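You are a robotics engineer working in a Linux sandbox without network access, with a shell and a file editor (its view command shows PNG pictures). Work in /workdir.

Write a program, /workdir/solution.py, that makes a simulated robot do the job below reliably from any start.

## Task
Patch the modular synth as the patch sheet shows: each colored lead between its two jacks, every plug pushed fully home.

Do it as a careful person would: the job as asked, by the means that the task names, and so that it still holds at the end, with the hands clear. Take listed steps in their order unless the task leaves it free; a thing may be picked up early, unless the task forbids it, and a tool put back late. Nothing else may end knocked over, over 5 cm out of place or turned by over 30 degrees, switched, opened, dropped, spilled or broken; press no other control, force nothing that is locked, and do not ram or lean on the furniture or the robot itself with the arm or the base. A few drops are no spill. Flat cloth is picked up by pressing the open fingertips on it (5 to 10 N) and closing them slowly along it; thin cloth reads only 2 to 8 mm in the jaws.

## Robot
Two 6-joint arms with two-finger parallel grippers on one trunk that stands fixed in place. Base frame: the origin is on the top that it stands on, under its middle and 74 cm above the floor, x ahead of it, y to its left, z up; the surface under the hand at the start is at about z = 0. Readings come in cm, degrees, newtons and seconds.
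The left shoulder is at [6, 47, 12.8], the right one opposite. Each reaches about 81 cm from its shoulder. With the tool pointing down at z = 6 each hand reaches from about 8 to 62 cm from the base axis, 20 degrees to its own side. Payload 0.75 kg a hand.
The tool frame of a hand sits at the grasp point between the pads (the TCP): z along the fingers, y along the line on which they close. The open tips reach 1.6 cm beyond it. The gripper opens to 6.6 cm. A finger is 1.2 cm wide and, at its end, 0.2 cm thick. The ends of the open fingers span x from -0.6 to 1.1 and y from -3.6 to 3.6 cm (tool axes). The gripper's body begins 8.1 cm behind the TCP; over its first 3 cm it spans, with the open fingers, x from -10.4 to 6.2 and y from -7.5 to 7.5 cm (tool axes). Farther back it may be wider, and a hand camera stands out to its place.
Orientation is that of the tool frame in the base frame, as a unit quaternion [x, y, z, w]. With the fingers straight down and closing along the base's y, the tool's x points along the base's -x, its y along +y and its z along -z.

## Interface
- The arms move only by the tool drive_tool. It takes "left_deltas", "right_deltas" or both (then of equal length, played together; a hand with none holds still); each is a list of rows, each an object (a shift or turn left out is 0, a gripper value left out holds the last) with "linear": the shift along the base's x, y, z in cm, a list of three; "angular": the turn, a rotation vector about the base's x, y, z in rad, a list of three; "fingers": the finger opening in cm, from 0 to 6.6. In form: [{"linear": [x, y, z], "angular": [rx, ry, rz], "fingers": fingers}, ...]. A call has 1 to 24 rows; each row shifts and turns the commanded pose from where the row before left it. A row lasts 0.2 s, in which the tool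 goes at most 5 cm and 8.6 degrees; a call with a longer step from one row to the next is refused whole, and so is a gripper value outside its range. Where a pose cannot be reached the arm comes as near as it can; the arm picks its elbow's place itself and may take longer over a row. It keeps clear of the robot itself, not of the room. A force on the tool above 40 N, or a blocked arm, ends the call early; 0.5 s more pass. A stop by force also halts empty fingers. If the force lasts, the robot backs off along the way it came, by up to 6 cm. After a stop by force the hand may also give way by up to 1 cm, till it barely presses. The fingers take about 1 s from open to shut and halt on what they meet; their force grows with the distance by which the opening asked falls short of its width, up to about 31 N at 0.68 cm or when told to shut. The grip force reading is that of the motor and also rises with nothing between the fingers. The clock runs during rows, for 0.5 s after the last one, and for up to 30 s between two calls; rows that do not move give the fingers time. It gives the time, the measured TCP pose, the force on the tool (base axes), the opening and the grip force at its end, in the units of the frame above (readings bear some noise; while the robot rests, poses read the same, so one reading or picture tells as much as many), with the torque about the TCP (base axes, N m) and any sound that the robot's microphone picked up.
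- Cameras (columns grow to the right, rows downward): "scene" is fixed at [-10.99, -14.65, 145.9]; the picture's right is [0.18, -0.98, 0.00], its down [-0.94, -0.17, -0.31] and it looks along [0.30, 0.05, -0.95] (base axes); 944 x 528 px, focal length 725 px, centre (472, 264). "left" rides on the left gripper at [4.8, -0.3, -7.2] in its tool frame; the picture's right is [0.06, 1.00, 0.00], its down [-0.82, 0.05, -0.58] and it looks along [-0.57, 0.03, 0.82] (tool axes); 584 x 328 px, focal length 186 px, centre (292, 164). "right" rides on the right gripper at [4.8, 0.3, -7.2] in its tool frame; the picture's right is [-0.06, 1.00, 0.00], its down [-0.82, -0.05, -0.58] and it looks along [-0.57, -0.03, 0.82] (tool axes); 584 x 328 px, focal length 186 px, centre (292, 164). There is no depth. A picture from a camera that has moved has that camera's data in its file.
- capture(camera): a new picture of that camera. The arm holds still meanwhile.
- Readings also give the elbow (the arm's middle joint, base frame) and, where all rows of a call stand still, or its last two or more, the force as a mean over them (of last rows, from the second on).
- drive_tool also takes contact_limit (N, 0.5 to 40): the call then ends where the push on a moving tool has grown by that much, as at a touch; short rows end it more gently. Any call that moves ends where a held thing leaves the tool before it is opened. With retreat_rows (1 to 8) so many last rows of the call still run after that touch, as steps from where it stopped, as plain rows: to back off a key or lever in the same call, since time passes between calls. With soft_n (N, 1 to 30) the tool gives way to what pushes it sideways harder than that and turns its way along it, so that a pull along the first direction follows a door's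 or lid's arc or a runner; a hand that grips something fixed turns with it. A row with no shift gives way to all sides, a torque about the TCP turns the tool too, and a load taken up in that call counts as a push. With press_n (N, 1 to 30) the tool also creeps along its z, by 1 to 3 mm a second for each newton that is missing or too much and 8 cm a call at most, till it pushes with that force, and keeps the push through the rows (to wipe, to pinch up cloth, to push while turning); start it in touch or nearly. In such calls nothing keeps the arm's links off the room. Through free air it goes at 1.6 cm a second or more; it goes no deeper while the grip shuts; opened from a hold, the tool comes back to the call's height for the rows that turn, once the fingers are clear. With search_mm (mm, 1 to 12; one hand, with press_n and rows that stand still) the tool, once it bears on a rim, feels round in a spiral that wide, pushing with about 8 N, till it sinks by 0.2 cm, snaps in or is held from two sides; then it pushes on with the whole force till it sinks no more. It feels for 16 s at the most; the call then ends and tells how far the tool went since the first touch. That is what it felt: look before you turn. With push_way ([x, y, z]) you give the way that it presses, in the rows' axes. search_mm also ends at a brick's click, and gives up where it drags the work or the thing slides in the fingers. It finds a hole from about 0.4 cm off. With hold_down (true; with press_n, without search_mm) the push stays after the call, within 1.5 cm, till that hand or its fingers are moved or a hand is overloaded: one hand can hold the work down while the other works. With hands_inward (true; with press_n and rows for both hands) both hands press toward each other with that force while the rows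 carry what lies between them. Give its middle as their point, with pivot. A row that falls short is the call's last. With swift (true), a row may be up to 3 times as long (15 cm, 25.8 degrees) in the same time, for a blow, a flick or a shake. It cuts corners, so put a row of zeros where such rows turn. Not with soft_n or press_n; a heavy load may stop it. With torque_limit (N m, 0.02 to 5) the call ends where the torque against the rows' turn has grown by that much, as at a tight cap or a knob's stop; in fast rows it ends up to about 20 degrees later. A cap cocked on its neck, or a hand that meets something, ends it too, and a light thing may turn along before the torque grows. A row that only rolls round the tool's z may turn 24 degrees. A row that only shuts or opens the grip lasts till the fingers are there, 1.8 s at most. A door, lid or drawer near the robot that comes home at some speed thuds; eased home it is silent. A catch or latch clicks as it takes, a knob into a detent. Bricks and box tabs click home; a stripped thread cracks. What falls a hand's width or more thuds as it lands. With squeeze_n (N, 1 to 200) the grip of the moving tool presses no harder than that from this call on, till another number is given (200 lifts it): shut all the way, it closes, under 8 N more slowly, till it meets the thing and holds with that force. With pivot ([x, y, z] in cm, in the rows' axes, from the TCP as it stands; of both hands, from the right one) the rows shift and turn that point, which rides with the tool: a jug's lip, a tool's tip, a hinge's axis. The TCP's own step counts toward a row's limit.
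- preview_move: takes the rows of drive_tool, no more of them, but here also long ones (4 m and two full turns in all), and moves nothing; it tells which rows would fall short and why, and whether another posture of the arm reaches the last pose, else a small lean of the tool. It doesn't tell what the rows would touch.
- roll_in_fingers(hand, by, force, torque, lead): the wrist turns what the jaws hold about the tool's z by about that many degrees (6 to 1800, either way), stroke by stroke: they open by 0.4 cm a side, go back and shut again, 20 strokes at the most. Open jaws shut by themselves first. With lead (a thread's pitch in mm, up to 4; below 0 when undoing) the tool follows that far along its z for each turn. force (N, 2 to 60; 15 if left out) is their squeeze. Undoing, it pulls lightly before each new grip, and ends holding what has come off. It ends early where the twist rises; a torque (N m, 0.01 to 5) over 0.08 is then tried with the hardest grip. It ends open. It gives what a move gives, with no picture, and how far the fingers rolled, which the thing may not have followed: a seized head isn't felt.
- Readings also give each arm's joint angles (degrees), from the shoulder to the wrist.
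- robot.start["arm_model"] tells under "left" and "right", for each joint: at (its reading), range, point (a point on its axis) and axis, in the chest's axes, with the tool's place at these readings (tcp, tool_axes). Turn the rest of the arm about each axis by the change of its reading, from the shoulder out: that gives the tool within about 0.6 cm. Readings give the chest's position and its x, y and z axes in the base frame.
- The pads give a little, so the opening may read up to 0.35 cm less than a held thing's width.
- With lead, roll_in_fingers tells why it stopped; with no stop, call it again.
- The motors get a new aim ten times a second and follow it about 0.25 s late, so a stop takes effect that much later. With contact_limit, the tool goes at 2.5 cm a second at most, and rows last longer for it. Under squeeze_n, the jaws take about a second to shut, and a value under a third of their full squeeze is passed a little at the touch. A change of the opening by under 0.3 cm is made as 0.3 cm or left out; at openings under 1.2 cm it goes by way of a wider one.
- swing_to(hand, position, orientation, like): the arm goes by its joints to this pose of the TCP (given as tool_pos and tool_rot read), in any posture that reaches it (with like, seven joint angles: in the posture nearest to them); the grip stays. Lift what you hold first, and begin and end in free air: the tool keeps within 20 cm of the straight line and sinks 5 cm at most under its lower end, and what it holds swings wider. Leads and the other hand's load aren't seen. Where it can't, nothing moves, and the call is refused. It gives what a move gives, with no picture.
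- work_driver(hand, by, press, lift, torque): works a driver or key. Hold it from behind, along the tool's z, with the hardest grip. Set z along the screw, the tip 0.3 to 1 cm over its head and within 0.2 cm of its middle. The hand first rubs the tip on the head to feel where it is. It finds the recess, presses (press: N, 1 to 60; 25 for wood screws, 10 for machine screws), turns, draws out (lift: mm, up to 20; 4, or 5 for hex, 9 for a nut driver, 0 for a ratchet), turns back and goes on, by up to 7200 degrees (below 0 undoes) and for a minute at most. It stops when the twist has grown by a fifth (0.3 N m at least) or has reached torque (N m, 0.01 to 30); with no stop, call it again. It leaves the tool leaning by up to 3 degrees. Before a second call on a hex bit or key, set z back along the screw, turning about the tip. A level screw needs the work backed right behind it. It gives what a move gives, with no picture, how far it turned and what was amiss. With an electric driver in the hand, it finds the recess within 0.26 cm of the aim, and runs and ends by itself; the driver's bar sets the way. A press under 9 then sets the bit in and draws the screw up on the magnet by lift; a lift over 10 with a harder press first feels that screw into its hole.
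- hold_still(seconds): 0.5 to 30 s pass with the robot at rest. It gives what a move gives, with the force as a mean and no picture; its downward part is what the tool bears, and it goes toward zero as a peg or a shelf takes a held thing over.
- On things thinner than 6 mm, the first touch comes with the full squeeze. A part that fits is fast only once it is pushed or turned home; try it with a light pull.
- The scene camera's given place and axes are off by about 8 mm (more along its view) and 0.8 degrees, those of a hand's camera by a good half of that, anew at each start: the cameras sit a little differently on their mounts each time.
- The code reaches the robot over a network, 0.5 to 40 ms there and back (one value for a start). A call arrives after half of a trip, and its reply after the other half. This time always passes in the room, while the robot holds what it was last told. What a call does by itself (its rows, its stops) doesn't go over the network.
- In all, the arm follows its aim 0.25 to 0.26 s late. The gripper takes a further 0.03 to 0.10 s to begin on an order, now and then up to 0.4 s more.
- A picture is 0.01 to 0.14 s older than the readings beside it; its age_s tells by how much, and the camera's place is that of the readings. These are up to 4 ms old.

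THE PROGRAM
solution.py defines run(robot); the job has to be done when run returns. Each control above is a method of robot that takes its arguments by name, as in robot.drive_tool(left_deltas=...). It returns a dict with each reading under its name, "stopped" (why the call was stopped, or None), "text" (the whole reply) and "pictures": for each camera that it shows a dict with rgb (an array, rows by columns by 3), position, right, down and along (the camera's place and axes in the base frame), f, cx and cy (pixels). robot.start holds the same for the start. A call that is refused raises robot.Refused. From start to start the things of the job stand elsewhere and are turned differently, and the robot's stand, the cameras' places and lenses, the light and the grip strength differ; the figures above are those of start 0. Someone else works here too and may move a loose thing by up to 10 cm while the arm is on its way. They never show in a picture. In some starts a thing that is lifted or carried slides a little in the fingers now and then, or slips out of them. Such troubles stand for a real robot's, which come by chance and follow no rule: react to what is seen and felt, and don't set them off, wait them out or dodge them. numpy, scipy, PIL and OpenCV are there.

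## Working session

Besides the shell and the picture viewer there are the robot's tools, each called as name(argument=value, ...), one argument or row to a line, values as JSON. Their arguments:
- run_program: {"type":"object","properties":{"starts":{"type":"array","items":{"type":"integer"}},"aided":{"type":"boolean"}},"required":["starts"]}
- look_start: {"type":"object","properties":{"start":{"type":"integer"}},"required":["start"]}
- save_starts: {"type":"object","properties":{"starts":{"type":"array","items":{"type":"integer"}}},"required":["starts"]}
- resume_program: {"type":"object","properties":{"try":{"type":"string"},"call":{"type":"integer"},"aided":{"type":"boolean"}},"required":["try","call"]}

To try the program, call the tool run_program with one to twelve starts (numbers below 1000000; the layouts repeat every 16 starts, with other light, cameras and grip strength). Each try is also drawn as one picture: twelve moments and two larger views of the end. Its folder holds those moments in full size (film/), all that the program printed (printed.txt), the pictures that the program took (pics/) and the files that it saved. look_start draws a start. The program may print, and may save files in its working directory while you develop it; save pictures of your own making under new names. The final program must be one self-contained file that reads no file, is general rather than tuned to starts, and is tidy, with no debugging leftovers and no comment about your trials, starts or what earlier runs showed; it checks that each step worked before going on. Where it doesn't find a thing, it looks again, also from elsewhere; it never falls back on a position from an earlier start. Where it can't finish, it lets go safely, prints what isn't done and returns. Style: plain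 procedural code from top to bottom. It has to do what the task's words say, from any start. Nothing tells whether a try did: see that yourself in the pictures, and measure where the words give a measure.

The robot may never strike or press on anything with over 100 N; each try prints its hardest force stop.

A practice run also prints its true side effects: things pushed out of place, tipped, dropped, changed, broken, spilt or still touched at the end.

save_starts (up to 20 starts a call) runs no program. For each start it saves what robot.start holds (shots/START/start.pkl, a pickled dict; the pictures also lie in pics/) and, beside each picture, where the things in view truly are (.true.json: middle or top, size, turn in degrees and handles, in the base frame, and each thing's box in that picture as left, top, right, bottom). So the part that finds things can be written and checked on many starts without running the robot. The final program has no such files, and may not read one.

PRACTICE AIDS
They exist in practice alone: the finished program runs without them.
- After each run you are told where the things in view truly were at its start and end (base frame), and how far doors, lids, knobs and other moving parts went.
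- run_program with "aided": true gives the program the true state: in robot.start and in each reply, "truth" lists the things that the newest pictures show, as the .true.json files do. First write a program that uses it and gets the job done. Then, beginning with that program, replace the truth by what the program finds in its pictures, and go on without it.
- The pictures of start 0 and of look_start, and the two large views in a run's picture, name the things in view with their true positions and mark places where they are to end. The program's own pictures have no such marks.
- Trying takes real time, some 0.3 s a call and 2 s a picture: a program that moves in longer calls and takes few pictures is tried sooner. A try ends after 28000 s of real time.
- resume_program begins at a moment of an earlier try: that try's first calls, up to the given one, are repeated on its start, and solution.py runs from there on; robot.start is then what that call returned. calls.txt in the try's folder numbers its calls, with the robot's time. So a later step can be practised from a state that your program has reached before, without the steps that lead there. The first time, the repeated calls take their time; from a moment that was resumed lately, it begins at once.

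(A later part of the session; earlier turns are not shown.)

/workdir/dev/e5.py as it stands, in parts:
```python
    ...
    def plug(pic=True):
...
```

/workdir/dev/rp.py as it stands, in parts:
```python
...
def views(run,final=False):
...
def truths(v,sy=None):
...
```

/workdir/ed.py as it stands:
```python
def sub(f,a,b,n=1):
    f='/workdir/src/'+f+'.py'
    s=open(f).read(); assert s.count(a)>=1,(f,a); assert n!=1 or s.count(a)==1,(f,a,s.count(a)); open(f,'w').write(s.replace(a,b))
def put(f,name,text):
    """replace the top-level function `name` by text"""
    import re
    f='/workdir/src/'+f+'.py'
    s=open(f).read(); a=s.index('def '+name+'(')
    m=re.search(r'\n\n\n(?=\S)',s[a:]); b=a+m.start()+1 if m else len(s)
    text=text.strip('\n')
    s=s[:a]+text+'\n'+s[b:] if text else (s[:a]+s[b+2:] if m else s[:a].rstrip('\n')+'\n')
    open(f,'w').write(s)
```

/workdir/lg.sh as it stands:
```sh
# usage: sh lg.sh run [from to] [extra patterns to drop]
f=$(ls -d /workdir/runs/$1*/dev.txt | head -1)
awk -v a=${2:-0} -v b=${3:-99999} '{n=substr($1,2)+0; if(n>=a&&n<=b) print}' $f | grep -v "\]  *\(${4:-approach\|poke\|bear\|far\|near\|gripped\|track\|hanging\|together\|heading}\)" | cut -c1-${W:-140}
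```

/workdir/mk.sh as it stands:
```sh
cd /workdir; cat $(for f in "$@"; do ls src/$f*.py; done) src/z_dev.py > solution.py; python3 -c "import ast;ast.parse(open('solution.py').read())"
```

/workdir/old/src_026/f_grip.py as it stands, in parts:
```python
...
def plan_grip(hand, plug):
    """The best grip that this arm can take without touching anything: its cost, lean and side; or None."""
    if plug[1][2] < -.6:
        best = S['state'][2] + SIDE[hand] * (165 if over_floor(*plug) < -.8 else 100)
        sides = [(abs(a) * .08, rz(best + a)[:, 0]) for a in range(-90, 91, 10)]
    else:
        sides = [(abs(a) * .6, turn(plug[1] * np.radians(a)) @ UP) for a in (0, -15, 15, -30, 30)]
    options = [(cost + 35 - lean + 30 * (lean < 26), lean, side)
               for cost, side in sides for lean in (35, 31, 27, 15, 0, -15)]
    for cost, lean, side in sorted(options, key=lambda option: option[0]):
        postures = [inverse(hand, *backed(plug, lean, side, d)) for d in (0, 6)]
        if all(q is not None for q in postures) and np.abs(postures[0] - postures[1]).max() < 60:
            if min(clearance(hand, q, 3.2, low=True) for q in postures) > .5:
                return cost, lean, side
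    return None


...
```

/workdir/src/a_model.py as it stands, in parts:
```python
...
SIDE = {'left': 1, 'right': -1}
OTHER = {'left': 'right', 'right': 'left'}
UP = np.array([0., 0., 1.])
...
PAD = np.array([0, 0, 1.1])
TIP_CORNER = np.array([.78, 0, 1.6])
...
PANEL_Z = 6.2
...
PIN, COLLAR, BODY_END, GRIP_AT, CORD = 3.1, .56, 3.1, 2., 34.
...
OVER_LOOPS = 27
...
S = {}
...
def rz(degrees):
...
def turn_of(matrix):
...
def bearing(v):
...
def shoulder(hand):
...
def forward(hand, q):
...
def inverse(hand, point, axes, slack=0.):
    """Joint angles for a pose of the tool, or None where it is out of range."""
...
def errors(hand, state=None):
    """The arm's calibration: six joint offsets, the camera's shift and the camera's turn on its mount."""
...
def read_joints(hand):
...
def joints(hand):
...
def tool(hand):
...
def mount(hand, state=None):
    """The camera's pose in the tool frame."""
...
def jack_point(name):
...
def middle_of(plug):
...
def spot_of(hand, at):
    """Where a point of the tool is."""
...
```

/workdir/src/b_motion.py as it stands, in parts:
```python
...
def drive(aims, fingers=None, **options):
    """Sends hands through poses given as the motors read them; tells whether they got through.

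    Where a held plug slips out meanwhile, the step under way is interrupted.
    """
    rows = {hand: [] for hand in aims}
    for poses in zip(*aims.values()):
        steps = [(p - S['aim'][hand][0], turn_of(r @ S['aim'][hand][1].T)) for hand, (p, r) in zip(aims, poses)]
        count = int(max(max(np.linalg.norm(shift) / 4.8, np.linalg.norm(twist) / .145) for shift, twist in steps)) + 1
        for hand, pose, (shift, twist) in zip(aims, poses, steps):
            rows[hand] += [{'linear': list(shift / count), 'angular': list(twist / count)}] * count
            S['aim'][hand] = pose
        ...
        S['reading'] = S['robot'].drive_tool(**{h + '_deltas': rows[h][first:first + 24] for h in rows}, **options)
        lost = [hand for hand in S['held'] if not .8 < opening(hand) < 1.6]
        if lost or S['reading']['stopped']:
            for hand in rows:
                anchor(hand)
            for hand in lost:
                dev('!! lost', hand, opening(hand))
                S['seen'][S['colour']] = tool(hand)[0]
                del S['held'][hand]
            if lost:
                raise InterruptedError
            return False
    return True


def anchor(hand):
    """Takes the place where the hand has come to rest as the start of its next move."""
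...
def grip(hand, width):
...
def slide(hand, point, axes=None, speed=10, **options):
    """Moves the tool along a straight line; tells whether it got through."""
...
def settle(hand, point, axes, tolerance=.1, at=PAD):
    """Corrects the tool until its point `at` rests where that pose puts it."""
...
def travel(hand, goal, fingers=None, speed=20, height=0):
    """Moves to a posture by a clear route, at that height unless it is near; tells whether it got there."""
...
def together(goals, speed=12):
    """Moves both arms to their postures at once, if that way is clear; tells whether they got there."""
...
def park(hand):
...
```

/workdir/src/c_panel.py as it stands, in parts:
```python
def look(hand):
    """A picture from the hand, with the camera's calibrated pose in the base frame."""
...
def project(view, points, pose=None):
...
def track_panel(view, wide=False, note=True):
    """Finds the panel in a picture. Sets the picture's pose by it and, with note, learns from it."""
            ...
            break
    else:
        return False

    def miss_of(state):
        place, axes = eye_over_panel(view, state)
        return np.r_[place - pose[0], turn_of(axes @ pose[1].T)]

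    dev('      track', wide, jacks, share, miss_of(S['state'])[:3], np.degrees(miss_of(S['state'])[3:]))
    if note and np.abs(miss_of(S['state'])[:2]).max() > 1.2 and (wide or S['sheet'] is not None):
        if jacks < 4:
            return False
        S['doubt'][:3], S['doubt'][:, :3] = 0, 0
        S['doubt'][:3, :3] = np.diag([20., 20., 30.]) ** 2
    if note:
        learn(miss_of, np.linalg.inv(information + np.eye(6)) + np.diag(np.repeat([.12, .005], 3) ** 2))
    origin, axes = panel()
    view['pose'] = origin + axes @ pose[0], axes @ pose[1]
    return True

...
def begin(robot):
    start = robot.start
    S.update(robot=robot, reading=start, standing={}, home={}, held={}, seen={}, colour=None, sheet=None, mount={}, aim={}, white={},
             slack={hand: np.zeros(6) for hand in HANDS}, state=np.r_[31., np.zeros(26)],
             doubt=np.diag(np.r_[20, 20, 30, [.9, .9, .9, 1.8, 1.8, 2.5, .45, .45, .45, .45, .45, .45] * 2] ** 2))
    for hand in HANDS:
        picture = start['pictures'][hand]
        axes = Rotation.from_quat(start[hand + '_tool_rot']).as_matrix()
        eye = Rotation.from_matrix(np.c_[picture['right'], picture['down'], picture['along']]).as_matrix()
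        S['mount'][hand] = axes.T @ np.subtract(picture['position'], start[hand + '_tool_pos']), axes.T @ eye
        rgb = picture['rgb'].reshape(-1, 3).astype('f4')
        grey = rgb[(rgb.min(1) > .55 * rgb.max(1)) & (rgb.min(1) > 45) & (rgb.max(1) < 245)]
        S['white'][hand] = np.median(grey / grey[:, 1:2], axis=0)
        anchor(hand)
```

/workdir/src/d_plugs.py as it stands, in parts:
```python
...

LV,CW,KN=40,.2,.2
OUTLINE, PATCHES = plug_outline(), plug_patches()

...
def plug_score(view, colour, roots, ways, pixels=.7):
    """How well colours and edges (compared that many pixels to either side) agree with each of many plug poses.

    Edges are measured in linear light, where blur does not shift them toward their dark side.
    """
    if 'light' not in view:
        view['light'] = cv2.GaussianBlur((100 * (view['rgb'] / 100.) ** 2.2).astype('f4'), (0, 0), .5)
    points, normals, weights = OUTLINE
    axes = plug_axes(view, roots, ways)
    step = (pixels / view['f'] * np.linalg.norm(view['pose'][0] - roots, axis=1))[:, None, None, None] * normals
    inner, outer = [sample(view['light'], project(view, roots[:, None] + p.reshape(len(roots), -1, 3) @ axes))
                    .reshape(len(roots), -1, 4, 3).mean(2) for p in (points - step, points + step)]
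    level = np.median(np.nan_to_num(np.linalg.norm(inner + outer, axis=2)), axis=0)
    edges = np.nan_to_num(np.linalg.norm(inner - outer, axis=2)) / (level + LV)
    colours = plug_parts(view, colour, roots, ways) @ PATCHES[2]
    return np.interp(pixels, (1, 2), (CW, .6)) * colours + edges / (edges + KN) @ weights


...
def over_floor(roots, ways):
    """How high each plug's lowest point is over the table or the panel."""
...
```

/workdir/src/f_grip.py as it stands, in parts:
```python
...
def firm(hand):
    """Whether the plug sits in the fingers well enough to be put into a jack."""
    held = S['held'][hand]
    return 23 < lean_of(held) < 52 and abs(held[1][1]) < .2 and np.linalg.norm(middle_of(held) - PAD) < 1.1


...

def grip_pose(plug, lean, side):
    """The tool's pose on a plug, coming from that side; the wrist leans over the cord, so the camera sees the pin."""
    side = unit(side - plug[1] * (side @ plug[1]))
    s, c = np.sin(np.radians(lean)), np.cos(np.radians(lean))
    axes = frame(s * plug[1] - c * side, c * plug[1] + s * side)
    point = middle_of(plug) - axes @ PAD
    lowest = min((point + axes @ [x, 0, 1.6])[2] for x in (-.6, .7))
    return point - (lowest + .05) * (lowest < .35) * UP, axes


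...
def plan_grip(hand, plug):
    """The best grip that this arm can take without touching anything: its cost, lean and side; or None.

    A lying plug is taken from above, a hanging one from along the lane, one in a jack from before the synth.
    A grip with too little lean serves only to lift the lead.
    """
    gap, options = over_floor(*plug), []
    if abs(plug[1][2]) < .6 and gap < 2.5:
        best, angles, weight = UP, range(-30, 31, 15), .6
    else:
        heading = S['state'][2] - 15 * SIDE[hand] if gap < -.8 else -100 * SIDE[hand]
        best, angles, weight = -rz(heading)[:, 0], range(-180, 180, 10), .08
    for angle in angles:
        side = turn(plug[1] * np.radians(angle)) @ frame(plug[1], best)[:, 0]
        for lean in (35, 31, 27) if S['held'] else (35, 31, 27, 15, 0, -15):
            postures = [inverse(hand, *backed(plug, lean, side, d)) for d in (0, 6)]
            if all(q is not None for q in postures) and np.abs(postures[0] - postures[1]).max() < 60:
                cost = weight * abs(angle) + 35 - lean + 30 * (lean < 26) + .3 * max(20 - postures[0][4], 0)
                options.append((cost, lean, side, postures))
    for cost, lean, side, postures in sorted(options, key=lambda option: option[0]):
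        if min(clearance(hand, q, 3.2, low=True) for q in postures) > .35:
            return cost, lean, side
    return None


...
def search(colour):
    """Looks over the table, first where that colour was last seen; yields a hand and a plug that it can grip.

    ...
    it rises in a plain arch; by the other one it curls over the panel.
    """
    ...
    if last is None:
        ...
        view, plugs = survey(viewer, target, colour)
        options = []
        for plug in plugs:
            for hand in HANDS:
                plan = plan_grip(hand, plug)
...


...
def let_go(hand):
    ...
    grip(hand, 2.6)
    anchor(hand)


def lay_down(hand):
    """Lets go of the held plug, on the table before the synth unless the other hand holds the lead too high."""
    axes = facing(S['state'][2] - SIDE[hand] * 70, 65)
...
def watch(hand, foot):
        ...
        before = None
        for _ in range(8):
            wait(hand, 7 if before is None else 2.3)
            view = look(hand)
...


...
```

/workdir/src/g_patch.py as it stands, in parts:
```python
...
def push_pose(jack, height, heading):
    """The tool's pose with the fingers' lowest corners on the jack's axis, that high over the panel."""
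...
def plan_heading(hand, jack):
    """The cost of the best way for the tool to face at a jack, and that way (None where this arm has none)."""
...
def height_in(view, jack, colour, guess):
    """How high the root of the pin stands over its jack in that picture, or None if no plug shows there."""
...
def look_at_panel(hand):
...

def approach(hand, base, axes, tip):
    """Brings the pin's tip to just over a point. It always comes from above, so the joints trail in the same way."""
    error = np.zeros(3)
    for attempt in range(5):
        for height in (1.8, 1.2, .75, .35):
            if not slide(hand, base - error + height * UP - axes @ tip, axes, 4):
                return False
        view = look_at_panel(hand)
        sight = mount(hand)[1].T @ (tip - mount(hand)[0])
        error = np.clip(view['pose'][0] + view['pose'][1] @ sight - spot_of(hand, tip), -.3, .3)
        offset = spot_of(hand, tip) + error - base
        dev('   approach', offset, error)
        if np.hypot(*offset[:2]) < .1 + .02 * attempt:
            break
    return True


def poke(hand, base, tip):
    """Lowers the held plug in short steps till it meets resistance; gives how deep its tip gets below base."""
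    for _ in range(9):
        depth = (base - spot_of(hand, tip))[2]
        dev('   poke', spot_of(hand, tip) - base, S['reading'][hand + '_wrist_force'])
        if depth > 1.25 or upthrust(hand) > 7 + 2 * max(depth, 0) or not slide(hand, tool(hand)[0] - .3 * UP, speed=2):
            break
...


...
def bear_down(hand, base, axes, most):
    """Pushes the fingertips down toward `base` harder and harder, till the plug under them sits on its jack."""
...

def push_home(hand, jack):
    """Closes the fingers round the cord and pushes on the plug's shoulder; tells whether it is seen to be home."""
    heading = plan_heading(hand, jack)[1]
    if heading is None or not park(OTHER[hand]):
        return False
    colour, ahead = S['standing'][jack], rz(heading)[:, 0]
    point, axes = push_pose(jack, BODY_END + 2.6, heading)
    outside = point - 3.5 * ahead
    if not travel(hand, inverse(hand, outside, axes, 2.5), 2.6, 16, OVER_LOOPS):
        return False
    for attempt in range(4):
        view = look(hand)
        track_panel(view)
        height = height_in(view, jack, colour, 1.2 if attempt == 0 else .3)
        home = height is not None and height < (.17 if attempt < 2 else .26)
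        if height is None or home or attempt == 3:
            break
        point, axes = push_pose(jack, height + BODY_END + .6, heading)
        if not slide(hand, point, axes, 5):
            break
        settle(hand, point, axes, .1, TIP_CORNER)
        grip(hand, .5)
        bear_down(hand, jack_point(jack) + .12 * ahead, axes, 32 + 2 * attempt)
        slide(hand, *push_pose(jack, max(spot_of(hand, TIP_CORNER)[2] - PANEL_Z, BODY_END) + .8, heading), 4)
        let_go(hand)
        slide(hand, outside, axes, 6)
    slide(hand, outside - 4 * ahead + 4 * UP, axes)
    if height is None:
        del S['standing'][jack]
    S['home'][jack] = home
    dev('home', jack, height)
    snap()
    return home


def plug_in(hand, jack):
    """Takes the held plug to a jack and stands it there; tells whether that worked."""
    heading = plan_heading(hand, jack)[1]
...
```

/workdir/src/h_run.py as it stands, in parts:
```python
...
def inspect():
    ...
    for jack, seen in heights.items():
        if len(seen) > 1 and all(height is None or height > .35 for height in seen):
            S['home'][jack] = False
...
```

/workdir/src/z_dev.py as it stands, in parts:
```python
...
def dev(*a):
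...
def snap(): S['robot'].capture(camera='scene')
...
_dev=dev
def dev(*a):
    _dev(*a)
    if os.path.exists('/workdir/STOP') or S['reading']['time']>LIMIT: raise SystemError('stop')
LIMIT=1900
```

```bash
cd /workdir && sh lg.sh 027_start2 693 718 track | cut -c1-170 | grep -v bear; sh lg.sh 027_start2 945 957 | cut -c1-170; python3 sel.py 3 1 027_start2:664,667,689,712-718,952-956
```

```text
[693 999s] == checkpoint orange [] []
[695 1000s]    stands AMP LEVEL [ 0.07 -0.02  2.13] [-0.05 -0.01 -1.  ] 1.00
[705 1010s]    >> ['heard: snap']
[710 1015s]    stands AMP LEVEL [ 0.02 -0.01  0.08] [ 0.01 -0.   -1.  ] 1.00
[711 1017s] home AMP LEVEL 0.08
[716 1028s]    stands ENV OUT [ 0.07 -0.02  1.93] [ 0.01 -0.01 -1.  ] 0.44
[717 1030s] home ENV OUT None
[718 1030s] == checkpoint orange [] ['ENV OUT']
[948 1358s]    stands ENV OUT [-0.08  0.11  1.87] [-0.01  0.01 -1.  ] 0.77
[951 1362s] == checkpoint orange [] []
[955 1373s]    stands ENV OUT [0.19 0.32 2.15] [-0.04 -0.09 -1.  ] 0.31
[956 1375s] home ENV OUT None
[957 1375s] == checkpoint orange [] ['ENV OUT']
```

View /workdir/v/m.png

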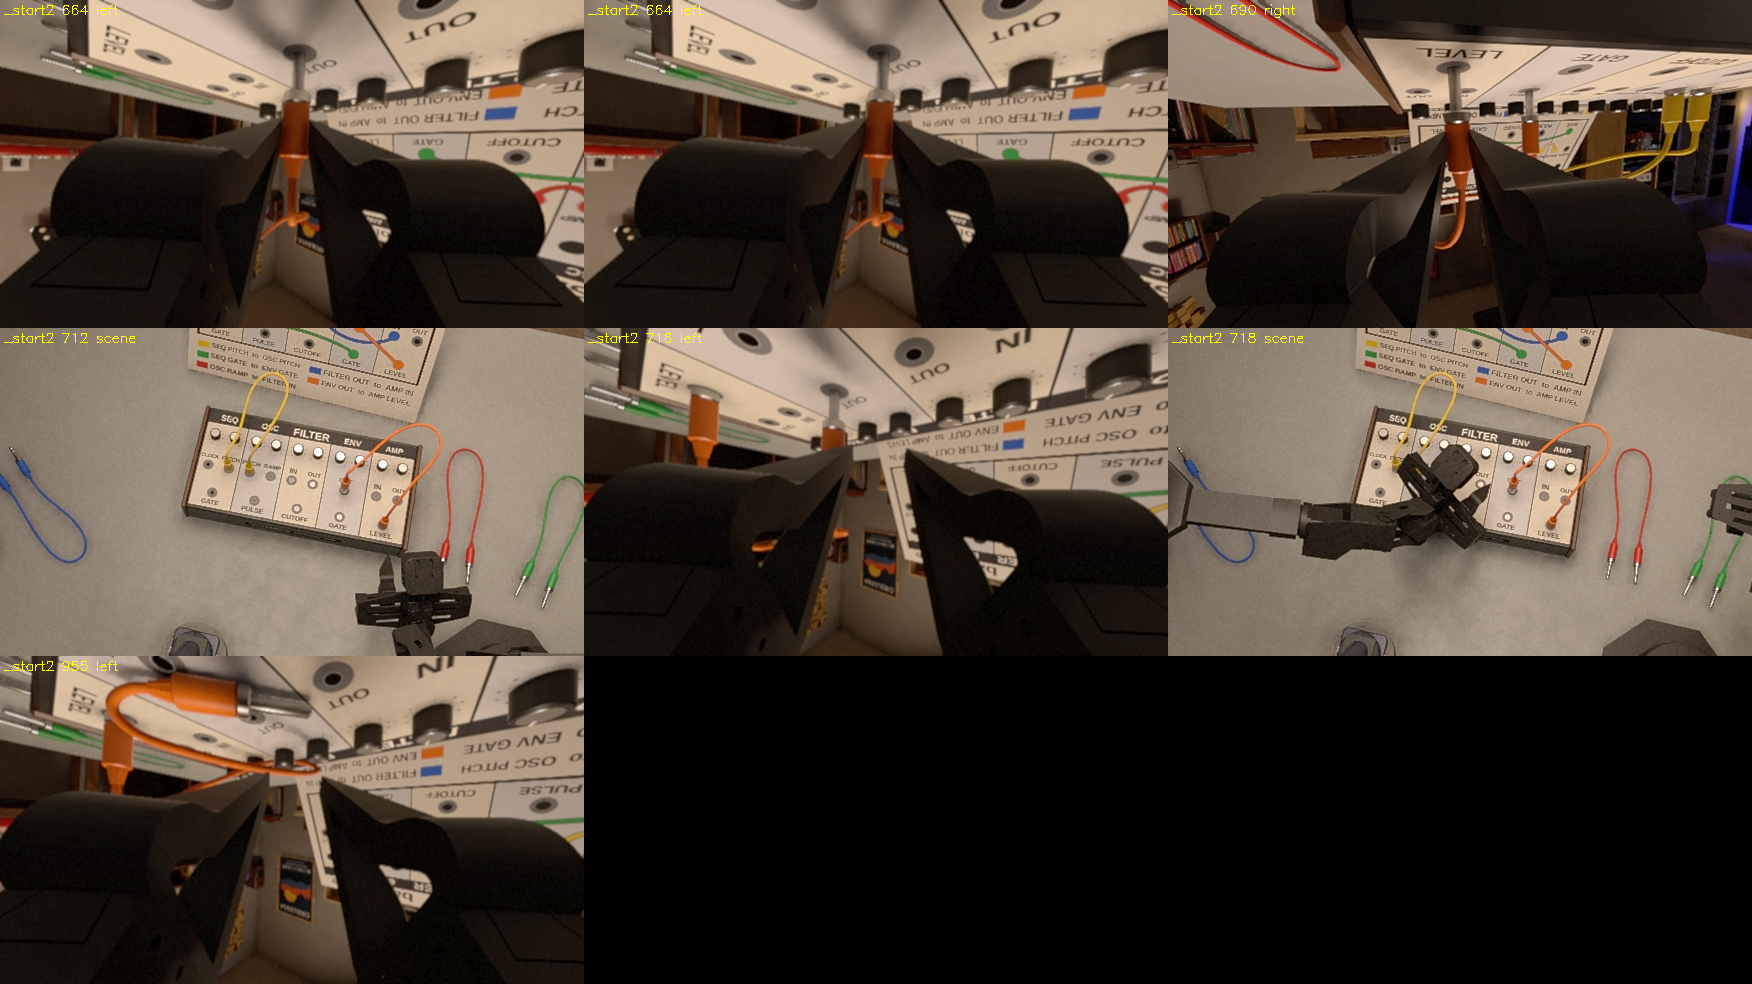

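```bash
cd /workdir && cat > t43.py <<'E'
from dev.rp import *
for v in views('027_start2'):
    if v['call'] in (716,955,695):
        h=v['hand']; jack='ENV OUT' if h=='left' else 'AMP LEVEL'; c,hd=plan_heading(h,jack)
        p,a=push_pose(jack,BODY_END+2.6,hd); out=p-3.5*rz(hd)[:,0]
        print(v['call'],hd,rz(-hd)@(tool(h)[0]-out),np.degrees(turn_of(tool(h)[1]@a.T)),joints(h),inverse(h,out,a,2.5),v['log']['pic'].get('age_s'),S['reading'][h+'_wrist_force'])
E
python3 t43.py; grep -n "^71[2-7]" runs/027_start2/calls.txt | cut -c1-200; for r in 025_start5 026_start3 026_start4 027_start2 027_start15; do grep -A1 -E "home [A-Z]|checkpoint.*\[\] \[\]$" runs/$r/dev.txt >/dev/null; awk '/checkpoint.*\[\] \[\]$|\] home /{f=1} f&&/stands/{gsub(/[][]/," "); printf "%s ",$8; f=0}' runs/$r/dev.txt; echo; done
```

```text
695 16.97439434723458 [-0.19  0.04 -0.16] [-0.51  0.02 -0.03] [ 87.9  -25.56 151.61 -68.09  56.58 112.83] [ 87.22 -25.95 151.61 -68.44  55.99 112.71] 0.04 [-1.3, -3.6, -1.6]
716 -38.00803496080214 [-0.38  0.28 -1.82] [2.08 0.46 0.06] [ 80.52  38.95  68.13 -54.15  43.02  73.21] [ 80.48  38.15  66.87 -54.3   42.93  73.25] 0.036 [0.3, -2.9, 2.2]
955 -38.059390671850394 [-0.22  0.21 -1.8 ] [ 1.43 -0.18  0.21] [ 80.51  39.15  68.24 -55.7   42.6   74.68] [ 80.38  38.11  66.93 -54.28  42.79  73.15] 0.027 [0.4, -1.4, 1.4]
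712:712 1017.2 s capture
713:713 1020.8 s drive_tool
714:714 1026.2 s drive_tool
715:715 1028.1 s drive_tool
716:716 1028.2 s capture
717:717 1030.2 s drive_tool
1.97 1.7 2.17 1.83 2.09 1.73 2.08 1.76 2.14 1.46 2.13 1.59 1.77 1.52 
1.83 1.97 1.98 2.1 2.01 1.78 1.92 1.82 1.92 1.85 1.87 1.79 1.44 1.75 0.11 0.12 0.09 0.11 0.11 0.13 0.08 0.1 0.11 0.09 0.14 0.12 0.11 0.09 0.11 
1.69 2.12 2.08 2.44 1.79 2.51 2.02 1.89 1.55 1.73 1.61 0.12 0.05 -0.03 
1.67 2.06 1.99 2.13 1.93 1.87 2.15 
2.12 1.94 1.83 1.97 1.78 
```

```bash
cd /workdir && cat >> t43.py <<'E'
        print('   jack px',project(v,jack_point(jack)),'tips',project(v,TIP_CORNER+np.outer([-.5,.5],[0,v['width'],0]),mount(h)),'jack in tool',tool(h)[1].T@(jack_point(jack)-tool(h)[0]),errors(h)); track_panel(v,note=False); print('   tracked',project(v,jack_point(jack)))
E
python3 t43.py | grep -v "^[0-9]"; sh lg.sh 027_start2 712 717 zzz | cut -c1-170
```

```text
   jack px [287.16  59.11] tips [[263.05 131.94]
 [314.52 128.99]] jack in tool [3.25 0.02 7.71] [ 0.    0.14  0.01  0.01 -0.52  0.53  0.13  0.08  0.19 -0.21 -0.37  0.04]
   tracked [286.69  58.28]
   jack px [289.65  79.27] tips [[268.63 116.74]
 [321.38 120.2 ]] jack in tool [ 1.6  -0.42  6.94] [ 0.02 -0.45  0.13  4.25  3.12  1.91 -0.45 -0.07 -0.3   0.59  0.35 -0.22]
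   tracked [250.21  63.04]
   jack px [290.74  76.35] tips [[269.38 116.76]
 [320.7  120.11]] jack in tool [ 1.81 -0.35  6.8 ] [ 0.01 -0.45  0.14  4.2   3.1   1.98 -0.47 -0.08 -0.28  0.53  0.4  -0.24]
   tracked [250.73  60.55]
[716 1028s]       track False 6 0.88 [-2.73 -0.54  0.03] [ 0.01  0.17 -1.39]
[716 1028s]    stands ENV OUT [ 0.07 -0.02  1.93] [ 0.01 -0.01 -1.  ] 0.44
[717 1030s] home ENV OUT None
```

```bash
cd /workdir && sh lg.sh 027_start2 583 700 "bear\|poke" | cut -c1-130 | grep -v "poke\|bear" | head -60; cat > t44.py <<'E'
from dev.rp import *
last=None
for v in views(sys.argv[1]):
    s=S['state'][:3]
    if last is None or np.abs(s-last).max()>.4: print(v['call'],v['hand'],s); last=s
E
python3 t44.py 027_start2 | head -30
```

```text
[583 882s]    in hand right [-0.19  0.02  1.21] 34.47 0.00 0.99 1.10
[583 882s] == checkpoint orange ['left', 'right'] ['ENV OUT', 'AMP LEVEL']
[583 882s] heading left ENV OUT -44.40
[583 882s] together 6.66 7.04 6.87
[588 890s]       track False 4 0.90 [ 0.05  0.1  -0.03] [ 0.01 -0.1  -0.15]
[590 891s]       track False 4 0.92 [-0.01  0.05  0.05] [-0.1  -0.12 -0.02]
[592 893s]       track False 4 0.92 [-0.03  0.04 -0.07] [ 0.11 -0.08 -0.1 ]
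[594 894s]       track False 2 0.91 [0.06 0.05 0.01] [-0.01 -0.13  0.  ]
[594 894s]    in hand left [ 0.22 -0.03  0.84] 36.18 0.01 1.00 1.25
[599 899s]       track False 4 0.91 [0.08 0.01 0.09] [-0.09  0.   -0.03]
[599 899s]    approach [0.06 0.15 0.19] [-0.07  0.   -0.1 ]
[604 904s]       track False 4 0.92 [0.02 0.03 0.01] [ 0.07  0.03 -0.02]
[604 904s]    approach [0.19 0.24 0.19] [-0.01 -0.04  0.  ]
[609 909s]       track False 4 0.92 [0.03 0.01 0.03] [-0.   -0.06  0.02]
[609 909s]    approach [0.27 0.19 0.26] [-0.04 -0.01 -0.04]
[614 914s]       track False 4 0.92 [ 0.07  0.03 -0.01] [0.02 0.   0.04]
[614 914s]    approach [0.16 0.19 0.28] [-0.08 -0.04  0.02]
[619 919s]       track False 4 0.94 [ 0.03  0.02 -0.03] [ 0.11 -0.03  0.02]
[619 919s]    approach [0.21 0.13 0.25] [-0.04 -0.03  0.03]
[628 929s]       track False 4 0.89 [-0.06  0.04 -0.05] [ 0.   -0.07 -0.15]
[630 930s]       track False 4 0.92 [-0.02  0.    0.01] [-0.09 -0.1   0.02]
[632 932s]       track False 4 0.92 [ 0.01  0.01 -0.01] [ 0.04 -0.04 -0.07]
[634 933s]       track False 2 0.89 [ 0.05  0.02 -0.03] [-0.02 -0.07 -0.04]
[634 933s]    in hand left [ 0.15 -0.01  1.05] 33.49 0.01 1.00 1.25
[639 938s]       track False 4 0.92 [ 0.03 -0.01  0.04] [-0.   -0.03 -0.03]
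[639 938s]    approach [0.18 0.18 0.07] [-0.03  0.02 -0.04]
[644 943s]       track False 4 0.91 [ 0.05 -0.01  0.06] [-0.04  0.05  0.07]
[644 943s]    approach [-0.12 -0.03  0.41] [-0.06  0.01 -0.06]
[649 948s]       track False 4 0.92 [ 0.08  0.04 -0.02] [0.06 0.05 0.12]
[649 948s]    approach [0.13 0.06 0.4 ] [-0.09 -0.06  0.03]
[654 953s]       track False 4 0.91 [0.07 0.01 0.  ] [0.09 0.01 0.05]
[654 953s]    approach [0.01 0.04 0.57] [-0.08 -0.03  0.01]
[664 963s]       track False 4 0.91 [ 0.07 -0.    0.03] [0.02 0.06 0.03]
[664 963s]    stands ENV OUT [-0.05  0.06  1.99] [ 0.02 -0.02 -1.  ] 1.00
[667 968s] == checkpoint orange ['right'] ['AMP LEVEL']
[667 968s] heading right AMP LEVEL 15.58
[672 977s]       track False 13 0.86 [ 3.21  0.29 -0.04] [-0.05 -0.12  1.33]
[674 979s]       track False 14 0.89 [-0.    0.02  0.02] [ 0.03 -0.11  0.01]
[676 980s]       track False 13 0.89 [-0.02  0.03  0.  ] [ 0.09 -0.03  0.04]
[678 982s]       track False 13 0.88 [-0.04  0.01 -0.01] [ 0.08 -0.01  0.06]
[678 982s]    in hand right [-0.4   0.02  1.49] 28.14 -0.00 1.00 1.06
[683 987s]       track False 11 0.85 [-0.03 -0.01 -0.04] [-0.    0.1   0.12]
[683 987s]    approach [-0.08  0.    0.35] [ 0.05 -0.01  0.05]
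[690 994s]       track False 10 0.85 [ 0.   -0.05 -0.03] [-0.06  0.07  0.02]
[690 994s]    stands AMP LEVEL [0.21 0.05 2.17] [-0.06 -0.03 -1.  ] 1.00
[693 999s] == checkpoint orange [] []
[695 1000s]       track False 13 0.89 [-0.01 -0.05 -0.06] [-0.09 -0.06  0.11]
[695 1000s]    stands AMP LEVEL [ 0.07 -0.02  2.13] [-0.05 -0.01 -1.  ] 1.00
3 left [31.  0.  0.]
5 left [ 28.25 -11.37  -1.49]
7 left [ 29.06 -11.22   0.51]
20 right [ 32.13 -10.13   2.49]
22 right [ 32.08 -10.23   1.48]
28 right [ 31.93 -10.19   1.89]
328 left [ 28.93 -11.12   0.45]
465 right [ 31.84 -10.14   2.09]
526 left [ 29.07 -11.11   0.58]
674 right [ 31.86 -10.2    1.91]
720 left [ 29.08 -10.99   0.62]
742 left [ 31.9  -10.18   1.92]
842 right [ 29.23 -11.04   0.85]
846 right [ 31.97 -10.13   1.93]
960 right [ 29.16 -10.99   0.75]
964 right [ 31.96 -10.13   1.96]
994 right [ 29.25 -11.04   0.88]
998 right [ 31.9  -10.13   1.94]
1094 right [ 29.17 -11.06   0.81]
1099 left [ 31.95 -10.13   1.96]
1150 right [ 29.27 -11.04   0.9 ]
1159 right [ 31.88 -10.06   2.01]
1250 right [ 29.34 -11.03   0.94]
1255 left [ 31.93 -10.14   1.96]
```

```bash
cd /workdir && for r in 026_start2 026_start4 026_start3 025_start5 027_start15; do echo $r; python3 t44.py $r | head -8 | tr '\n' ';'; echo; done; cat > t45.py <<'E'
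from dev.rp import *
for v in views(sys.argv[1]):
    if v['call']<32:
        h=v['hand']; r=S['reading']; p,a=forward(h,read_joints(h)); print(v['call'],h,p-r[h+'_tool_pos'],S['state'][:3],errors(h))
    else: break
E
python3 t45.py 027_start2; sh lg.sh 027_start2 0 32 zzz | cut -c1-130
```

```text
026_start2
3 left [31.  0.  0.];5 left [ 28.3  -11.37  -1.39];7 left [ 29.14 -11.2    0.7 ];20 right [ 32.11 -10.15   2.55];22 right [ 32.08 -10.22   1.53];24 right [ 31.96 -10.23   1.93];845 right [ 29.18 -11.06   0.68];887 right [ 31.88 -10.15   1.93];
026_start4
3 left [31.  0.  0.];5 left [29.79  6.03 -1.93];7 left [30.09  6.17 -2.84];11 left [30.1   6.23 -3.25];26 right [29.86  6.22 -3.67];
026_start3
3 left [31.  0.  0.];5 left [33.34  8.59  4.44];24 right [33.44  7.6   5.18];26 right [33.89  7.65  2.97];84 right [33.89  7.77  3.39];114 left [33.05  8.36  4.29];
025_start5
3 left [31.  0.  0.];5 left [ 29.45  -6.33 -17.09];7 left [ 29.69  -6.51 -16.13];13 left [ 29.63  -6.48 -16.68];
027_start15
3 left [31.  0.  0.];5 left [ 30.89 -11.92  12.81];7 left [ 31.13 -11.57  13.38];13 left [ 31.07 -11.62  13.81];868 left [ 31.11 -11.57  14.21];
3 left [-0.01 -0.05 -0.07] [31.  0.  0.] [0. 0. 0. 0. 0. 0. 0. 0. 0. 0. 0. 0.]
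5 left [ 0.05 -0.02  0.05] [ 28.25 -11.37  -1.49] [-0.02 -0.25  0.13  3.99  2.43 -0.01  0.05  0.01 -0.26 -0.02  0.28 -0.  ]
7 left [-0.02 -0.02 -0.  ] [ 29.06 -11.22   0.51] [ 0.02 -0.22 -0.03  4.35  2.84  1.94 -0.44 -0.02 -0.29  0.4   0.32 -0.07]
9 left [-0.02 -0.04 -0.02] [ 28.99 -11.23   0.35] [ 0.02 -0.31 -0.05  4.3   2.98  1.81 -0.43 -0.09 -0.24  0.41  0.33 -0.06]
11 left [ 0.07 -0.04  0.  ] [ 29.05 -11.15   0.53] [ 0.02 -0.4   0.02  4.32  3.03  1.99 -0.48 -0.07 -0.23  0.45  0.34 -0.06]
13 left [-0.03 -0.03 -0.06] [ 29.07 -11.15   0.46] [ 0.02 -0.34  0.01  4.27  3.03  1.92 -0.49 -0.05 -0.28  0.5   0.33 -0.06]
15 left [ 0.02 -0.01 -0.04] [ 28.95 -11.18   0.33] [ 0.03 -0.31 -0.02  4.31  3.05  1.67 -0.42 -0.08 -0.34  0.58  0.28 -0.22]
18 right [ 0.03  0.05 -0.02] [ 28.95 -11.18   0.33] [0. 0. 0. 0. 0. 0. 0. 0. 0. 0. 0. 0.]
20 right [-0.01  0.03  0.01] [ 32.13 -10.13   2.49] [ 0.    0.14  0.06 -0.23 -0.89 -0.09 -0.01  0.    0.14 -0.04 -0.03 -0.  ]
22 right [ 0.06  0.02 -0.  ] [ 32.08 -10.23   1.48] [ 0.    0.13  0.09 -0.02 -0.89  0.96  0.06  0.01  0.15 -0.07 -0.12  0.03]
24 right [ 0.    0.02 -0.  ] [ 31.99 -10.22   1.88] [ 0.    0.07  0.07  0.01 -0.72  0.62  0.09 -0.01  0.2  -0.13 -0.18  0.02]
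26 right [-0.03  0.02 -0.03] [ 31.95 -10.18   1.87] [ 0.    0.09  0.01  0.04 -0.66  0.64  0.1   0.04  0.22 -0.13 -0.21  0.02]
28 right [0.03 0.05 0.04] [ 31.93 -10.19   1.89] [ 0.    0.05 -0.06 -0.01 -0.51  0.62  0.1   0.06  0.29 -0.17 -0.25  0.02]
30 right [-0.01  0.03 -0.01] [ 31.9  -10.19   1.96] [ 0.    0.04  0.02 -0.   -0.56  0.55  0.11  0.06  0.26 -0.17 -0.25  0.01]
[3 5s]       track True 12 0.96 [ -1.47 -11.51  -0.94] [-0.36 -4.92 -0.1 ]
[5 7s]       track False 12 0.90 [ 0.17  0.24 -0.27] [ 0.31 -1.55  0.23]
[7 10s]       track False 13 0.94 [-0.07  0.1  -0.12] [-0.09  0.06 -0.06]
[9 12s]       track False 11 0.94 [ 0.01  0.02 -0.14] [ 0.07 -0.29  0.02]
[11 15s]       track False 13 0.92 [ 0.08  0.03 -0.05] [-0.08  0.14  0.08]
[13 17s]       track False 13 0.93 [-0.11 -0.13 -0.15] [ 0.29 -0.26 -0.06]
[18 27s]       track True 11 0.97 [3.19 0.42 0.33] [-0.53  0.63  2.15]
[20 30s]       track False 11 0.93 [-0.18  0.07  0.04] [-0.39 -0.41  0.11]
[22 32s]       track False 7 0.95 [ 0.07  0.06 -0.03] [-0.18 -0.1   0.15]
[24 34s]       track False 12 0.97 [0.02 0.06 0.01] [-0.04 -0.06  0.03]
[26 38s]       track False 14 0.97 [-0.08 -0.02 -0.  ] [0.03 0.18 0.04]
[28 40s]       track False 11 0.95 [0.02 0.03 0.06] [ 0.16  0.   -0.03]
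[30 42s]       track False 13 0.95 [0.01 0.   0.04] [0.1  0.19 0.02]
[32 45s]       track False 13 0.95 [ 0.   -0.01 -0.04] [-0.05 -0.06 -0.11]
```

```bash
cd /workdir && cat > t46.py <<'E'
from dev.rp import *
import json
for run in ('025_start0','025_start5','026_start3','026_start2','026_start4','026_start15'):
    st={}
    for v in views(run):
        if v['call']>36: break
        if v['truth']: truths(v)
        if v['call']<32: st[v['hand']]=S['state'].copy(); 
    sy=S['tsy']; T=np.array([*sy['centre'][:2]]); line=run
    for h,q0 in (('left',[52.2,18.6,63.2,0,99.4,51.9]),('right',[50.8,10.2,75.3,.1,95.8,50.3])):
        s=st[h]; sh=shoulder(h)[:2]; a=bearing(T-sh)-bearing(s[:2]-sh); e=errors(h,s)[:6].copy(); e[0]+=-SIDE[h]*a
        q0=np.array(q0); line+='  %s radial %.1f err %s tcp %s'%(h[0],np.linalg.norm(T-sh)-np.linalg.norm(s[:2]-sh),e.round(1),(forward(h,q0+e)[0]-forward(h,q0)[0]).round(1))
    print(line)
E
python3 t46.py
```

```text
025_start0  l radial 0.2 err [-0.3 -0.   0.4  0.   0.4  0.3] tcp [ 0.   0.3 -0.2]  r radial -0.4 err [ 1.9  0.1 -0.5 -2.9 -2.2 -1.5] tcp [0.3 1.  0.2]
025_start5  l radial -0.0 err [-0.6  0.1 -0.1  0.8  0.7  0.9] tcp [ 0.   0.3 -0. ]  r radial 0.1 err [-0.8 -0.8  0.5  1.9 -0.1 -4.6] tcp [-0.2 -0.2  0.3]
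026_start3  l radial 0.6 err [ 0.1  0.   0.2 -1.8  1.6  0.5] tcp [ 0.1  0.8 -0.1]  r radial 0.2 err [ 0.6  0.1  0.2 -0.7 -0.4  2.2] tcp [-0.1  0.2 -0.2]
026_start2  l radial 0.1 err [-2.6 -0.2 -0.1  4.2  3.1  1.7] tcp [-0.2  1.2  0.3]  r radial -0.0 err [ 0.3  0.   0.1  0.  -0.6  0.5] tcp [-0.   0.3 -0.1]
026_start4  l radial 0.3 err [-0.1  0.1  0.3 -1.   1.1 -1.1] tcp [ 0.1  0.6 -0.2]  r radial -0.0 err [-1.2 -0.2  0.1  1.8  1.2  3.8] tcp [-0.1 -0.5  0.2]
026_start15  l radial 0.0 err [-0.4  0.3 -0.1 -0.1  1.3  1.3] tcp [ 0.   0.5 -0.1]  r radial 0.3 err [-0.3  0.1  0.1 -0.3  1.4  0.7] tcp [-0.  -0.6 -0.1]
```

```bash
cd /workdir && python3 - <<'E'
from ed import *
sub('d_plugs',"LV,CW,KN=40,.2,.2\n","")
sub('d_plugs',"(level + LV)","(level + 25)")
sub('d_plugs',"(CW, .6)) * colours + edges / (edges + KN)","(.2, .6)) * colours + edges / (edges + .2)")
put('c_panel','learn','''
def slope_of(miss_of, state):
    miss = miss_of(state)
    return miss, np.transpose([(miss_of(state + d) - miss) / 1e-3 for d in np.eye(len(state)) * 1e-3])


def learn(miss_of, noise):
    """Updates the estimate of the synth's place and the arms' errors by one measurement (a Kalman step)."""
    start, doubt = S['state'], S['doubt']
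    state = start
    for _ in range(3):
        miss, slope = slope_of(miss_of, state)
        gain = doubt @ slope.T @ np.linalg.inv(slope @ doubt @ slope.T + noise)
        state = start - gain @ (miss + slope @ (start - state))
    S['state'], S['doubt'] = state, doubt - gain @ slope @ doubt
''')
sub('c_panel','''    dev('      track', wide, jacks, share, miss_of(S['state'])[:3], np.degrees(miss_of(S['state'])[3:]))
    if note and np.abs(miss_of(S['state'])[:2]).max() > 1.2 and (wide or S['sheet'] is not None):
        if jacks < 4:
''','''    miss, slope = slope_of(miss_of, S['state'])
    moved = np.any(np.abs(miss[:2]) > 1.2 + 3 * np.sqrt(np.diag(slope @ S['doubt'] @ slope.T))[:2])
    dev('      track', wide, jacks, share, miss[:3], np.degrees(miss[3:]))
    if note and moved:
        dev('!! moved', miss[:2])
        if jacks < 4:
''')
sub('c_panel',"[.9, .9, .9, 1.8, 1.8, 2.5,","[1.6, .9, .9, 2.4, 2.2, 2.6,")
sub('c_panel','''        anchor(hand)
''','''        anchor(hand)
        # The fingertips lie within millimetres of where they are read, which ties the joints' offsets together.
        q = read_joints(hand)
        learn(lambda state: forward(hand, q + errors(hand, state)[:6])[0] - forward(hand, q)[0], .7 ** 2 * np.eye(3))
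''')
sub('b_motion','''                del S['held'][hand]
            if lost:
                raise InterruptedError
''','''                del S['held'][hand]
            if lost:
                drive({hand: [S['aim'][hand]] for hand in lost}, 2.6)
                raise InterruptedError
''')
sub('b_motion',"Where a held plug slips out meanwhile, the step under way is interrupted.","Where a held plug slips out meanwhile, that hand opens and the step under way is interrupted.")
F='f_grip'
sub(F,"np.linalg.norm(middle_of(held) - PAD) < 1.1","np.linalg.norm(middle_of(held) - [.15, 0, .8]) < 1.1")
sub(F,'''def grip_pose(plug, lean, side):
    """The tool's pose on a plug, coming from that side; the wrist leans over the cord, so the camera sees the pin."""
''','''def lying(plug):
    return abs(plug[1][2]) < .6 and over_floor(*plug) < 2.5


def grip_pose(plug, lean, side):
    """The tool's pose on a plug, coming from that side; the wrist leans over the cord, so the camera sees the pin.

    A plug with nothing behind it is taken deeper into the fingers.
    """
''')
sub(F,"    point = middle_of(plug) - axes @ PAD\n","    point = middle_of(plug) - axes @ PAD - (0 if lying(plug) else .55) * side\n")
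sub(F,'''    gap, options = over_floor(*plug), []
    if abs(plug[1][2]) < .6 and gap < 2.5:
''','''    options = []
    if lying(plug):
''')
sub(F,"if gap < -.8 else","if over_floor(*plug) < -.8 else")
G='g_patch'
put(G,'approach','''
def approach(hand, base, axes, tip):
    """Brings the pin's tip to just over a point. It always comes from above, so the joints trail in the same way."""
    aim = base
    for attempt in range(6):
        for height in (1.8, 1.2, .75, .35):
            if not slide(hand, aim + height * UP - axes @ tip, axes, 4):
                return False
        view = look_at_panel(hand)
        sight = mount(hand)[1].T @ (tip - mount(hand)[0])
        error = np.clip(view['pose'][0] + view['pose'][1] @ sight - spot_of(hand, tip), -.3, .3)
        offset = (spot_of(hand, tip) + error - base) * [1, 1, 0]
        dev('   approach', offset, error)
        if np.linalg.norm(offset) < .1 + .02 * attempt:
            break
        aim = aim - .55 * offset
    return True
''')
sub(G,"    for _ in range(9):\n        depth","    for _ in range(10):\n        depth")
sub(G,"depth > 1.25 or","depth > 1.55 or")
put(G,'push_home','''
def push_home(hand, jack):
    """Closes the fingers round the cord and pushes on the plug's shoulder; tells whether it is seen to be home."""
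    heading = plan_heading(hand, jack)[1]
    if heading is None or not park(OTHER[hand]):
        return False
    ahead, pushes, blanks = rz(heading)[:, 0], 0, 0
    while True:
        point, axes = push_pose(jack, BODY_END + 2.6 + blanks, heading)
        if not travel(hand, inverse(hand, point - 3.5 * ahead, axes, 2.5), 2.6 + .4 * blanks, 12, OVER_LOOPS):
            return False
        view = look(hand)
        if not track_panel(view):
            track_panel(view, wide=True)
        height = height_in(view, jack, S['colour'], .3 if pushes else 1.2)
        S['home'][jack] = height is not None and height < (.11 if pushes < 2 else .2)
        blanks += height is None
        if S['home'][jack] or pushes == 3 or blanks == 3:
            break
        if height is not None and np.linalg.norm(push_pose(jack, BODY_END + 2.6 + blanks, heading)[0] - point) < .8:
            pushes += 1
            point = push_pose(jack, height + BODY_END + .6, heading)[0]
            grip(hand, 2.6)
            if slide(hand, point, axes, 5):
                settle(hand, point, axes, .1, TIP_CORNER)
                grip(hand, .5)
                bear_down(hand, jack_point(jack) + .12 * ahead, axes, 30 + 2 * pushes)
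                slide(hand, *push_pose(jack, max(spot_of(hand, TIP_CORNER)[2] - PANEL_Z, BODY_END) + .8, heading), 4)
                let_go(hand)
            slide(hand, push_pose(jack, BODY_END + 2, heading)[0] - 2.5 * ahead, axes, 6)
    slide(hand, tool(hand)[0] - 4 * ahead + 4 * UP)
    if height is None:
        del S['standing'][jack]
    dev('home', jack, height)
    snap()
    return S['home'][jack]
''')
sub('h_run',"height > .35","height > .3")
sub('z_dev','''    _dev(*a)
''','''    _dev(*a)
    TROUBLE[0]+={'!! lost':1,'laid down':1,'search':.12,'   nothing hangs':.3}.get(a[0] if isinstance(a[0],str) else '',0)
    if TROUBLE[0]>MAXT: raise SystemError('trouble')
''')
sub('z_dev',"LIMIT=1900","LIMIT=1900; TROUBLE=[0]; MAXT=5")
E
sed -n '/^def push_home/,/^def plug_in/p' src/g_patch.py >/dev/null; sh mk.sh a_ b_ c_ d_ e_ f_ g_ h_
```

```text
(no output)
```

```bash
cd /workdir && python3 - <<'E'
from ed import *
G='g_patch'
sub(G,"    while True:\n        point, axes = push_pose","    for _ in range(8):\n        point, axes = push_pose")
sub(G,"2.6 + .4 * blanks, 12","2.6, 12")
sub(G,"            grip(hand, 2.6)\n            if slide","            if slide")
E
sh mk.sh a_ b_ c_ d_ e_ f_ g_ h_
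```

```text
(no output)
```

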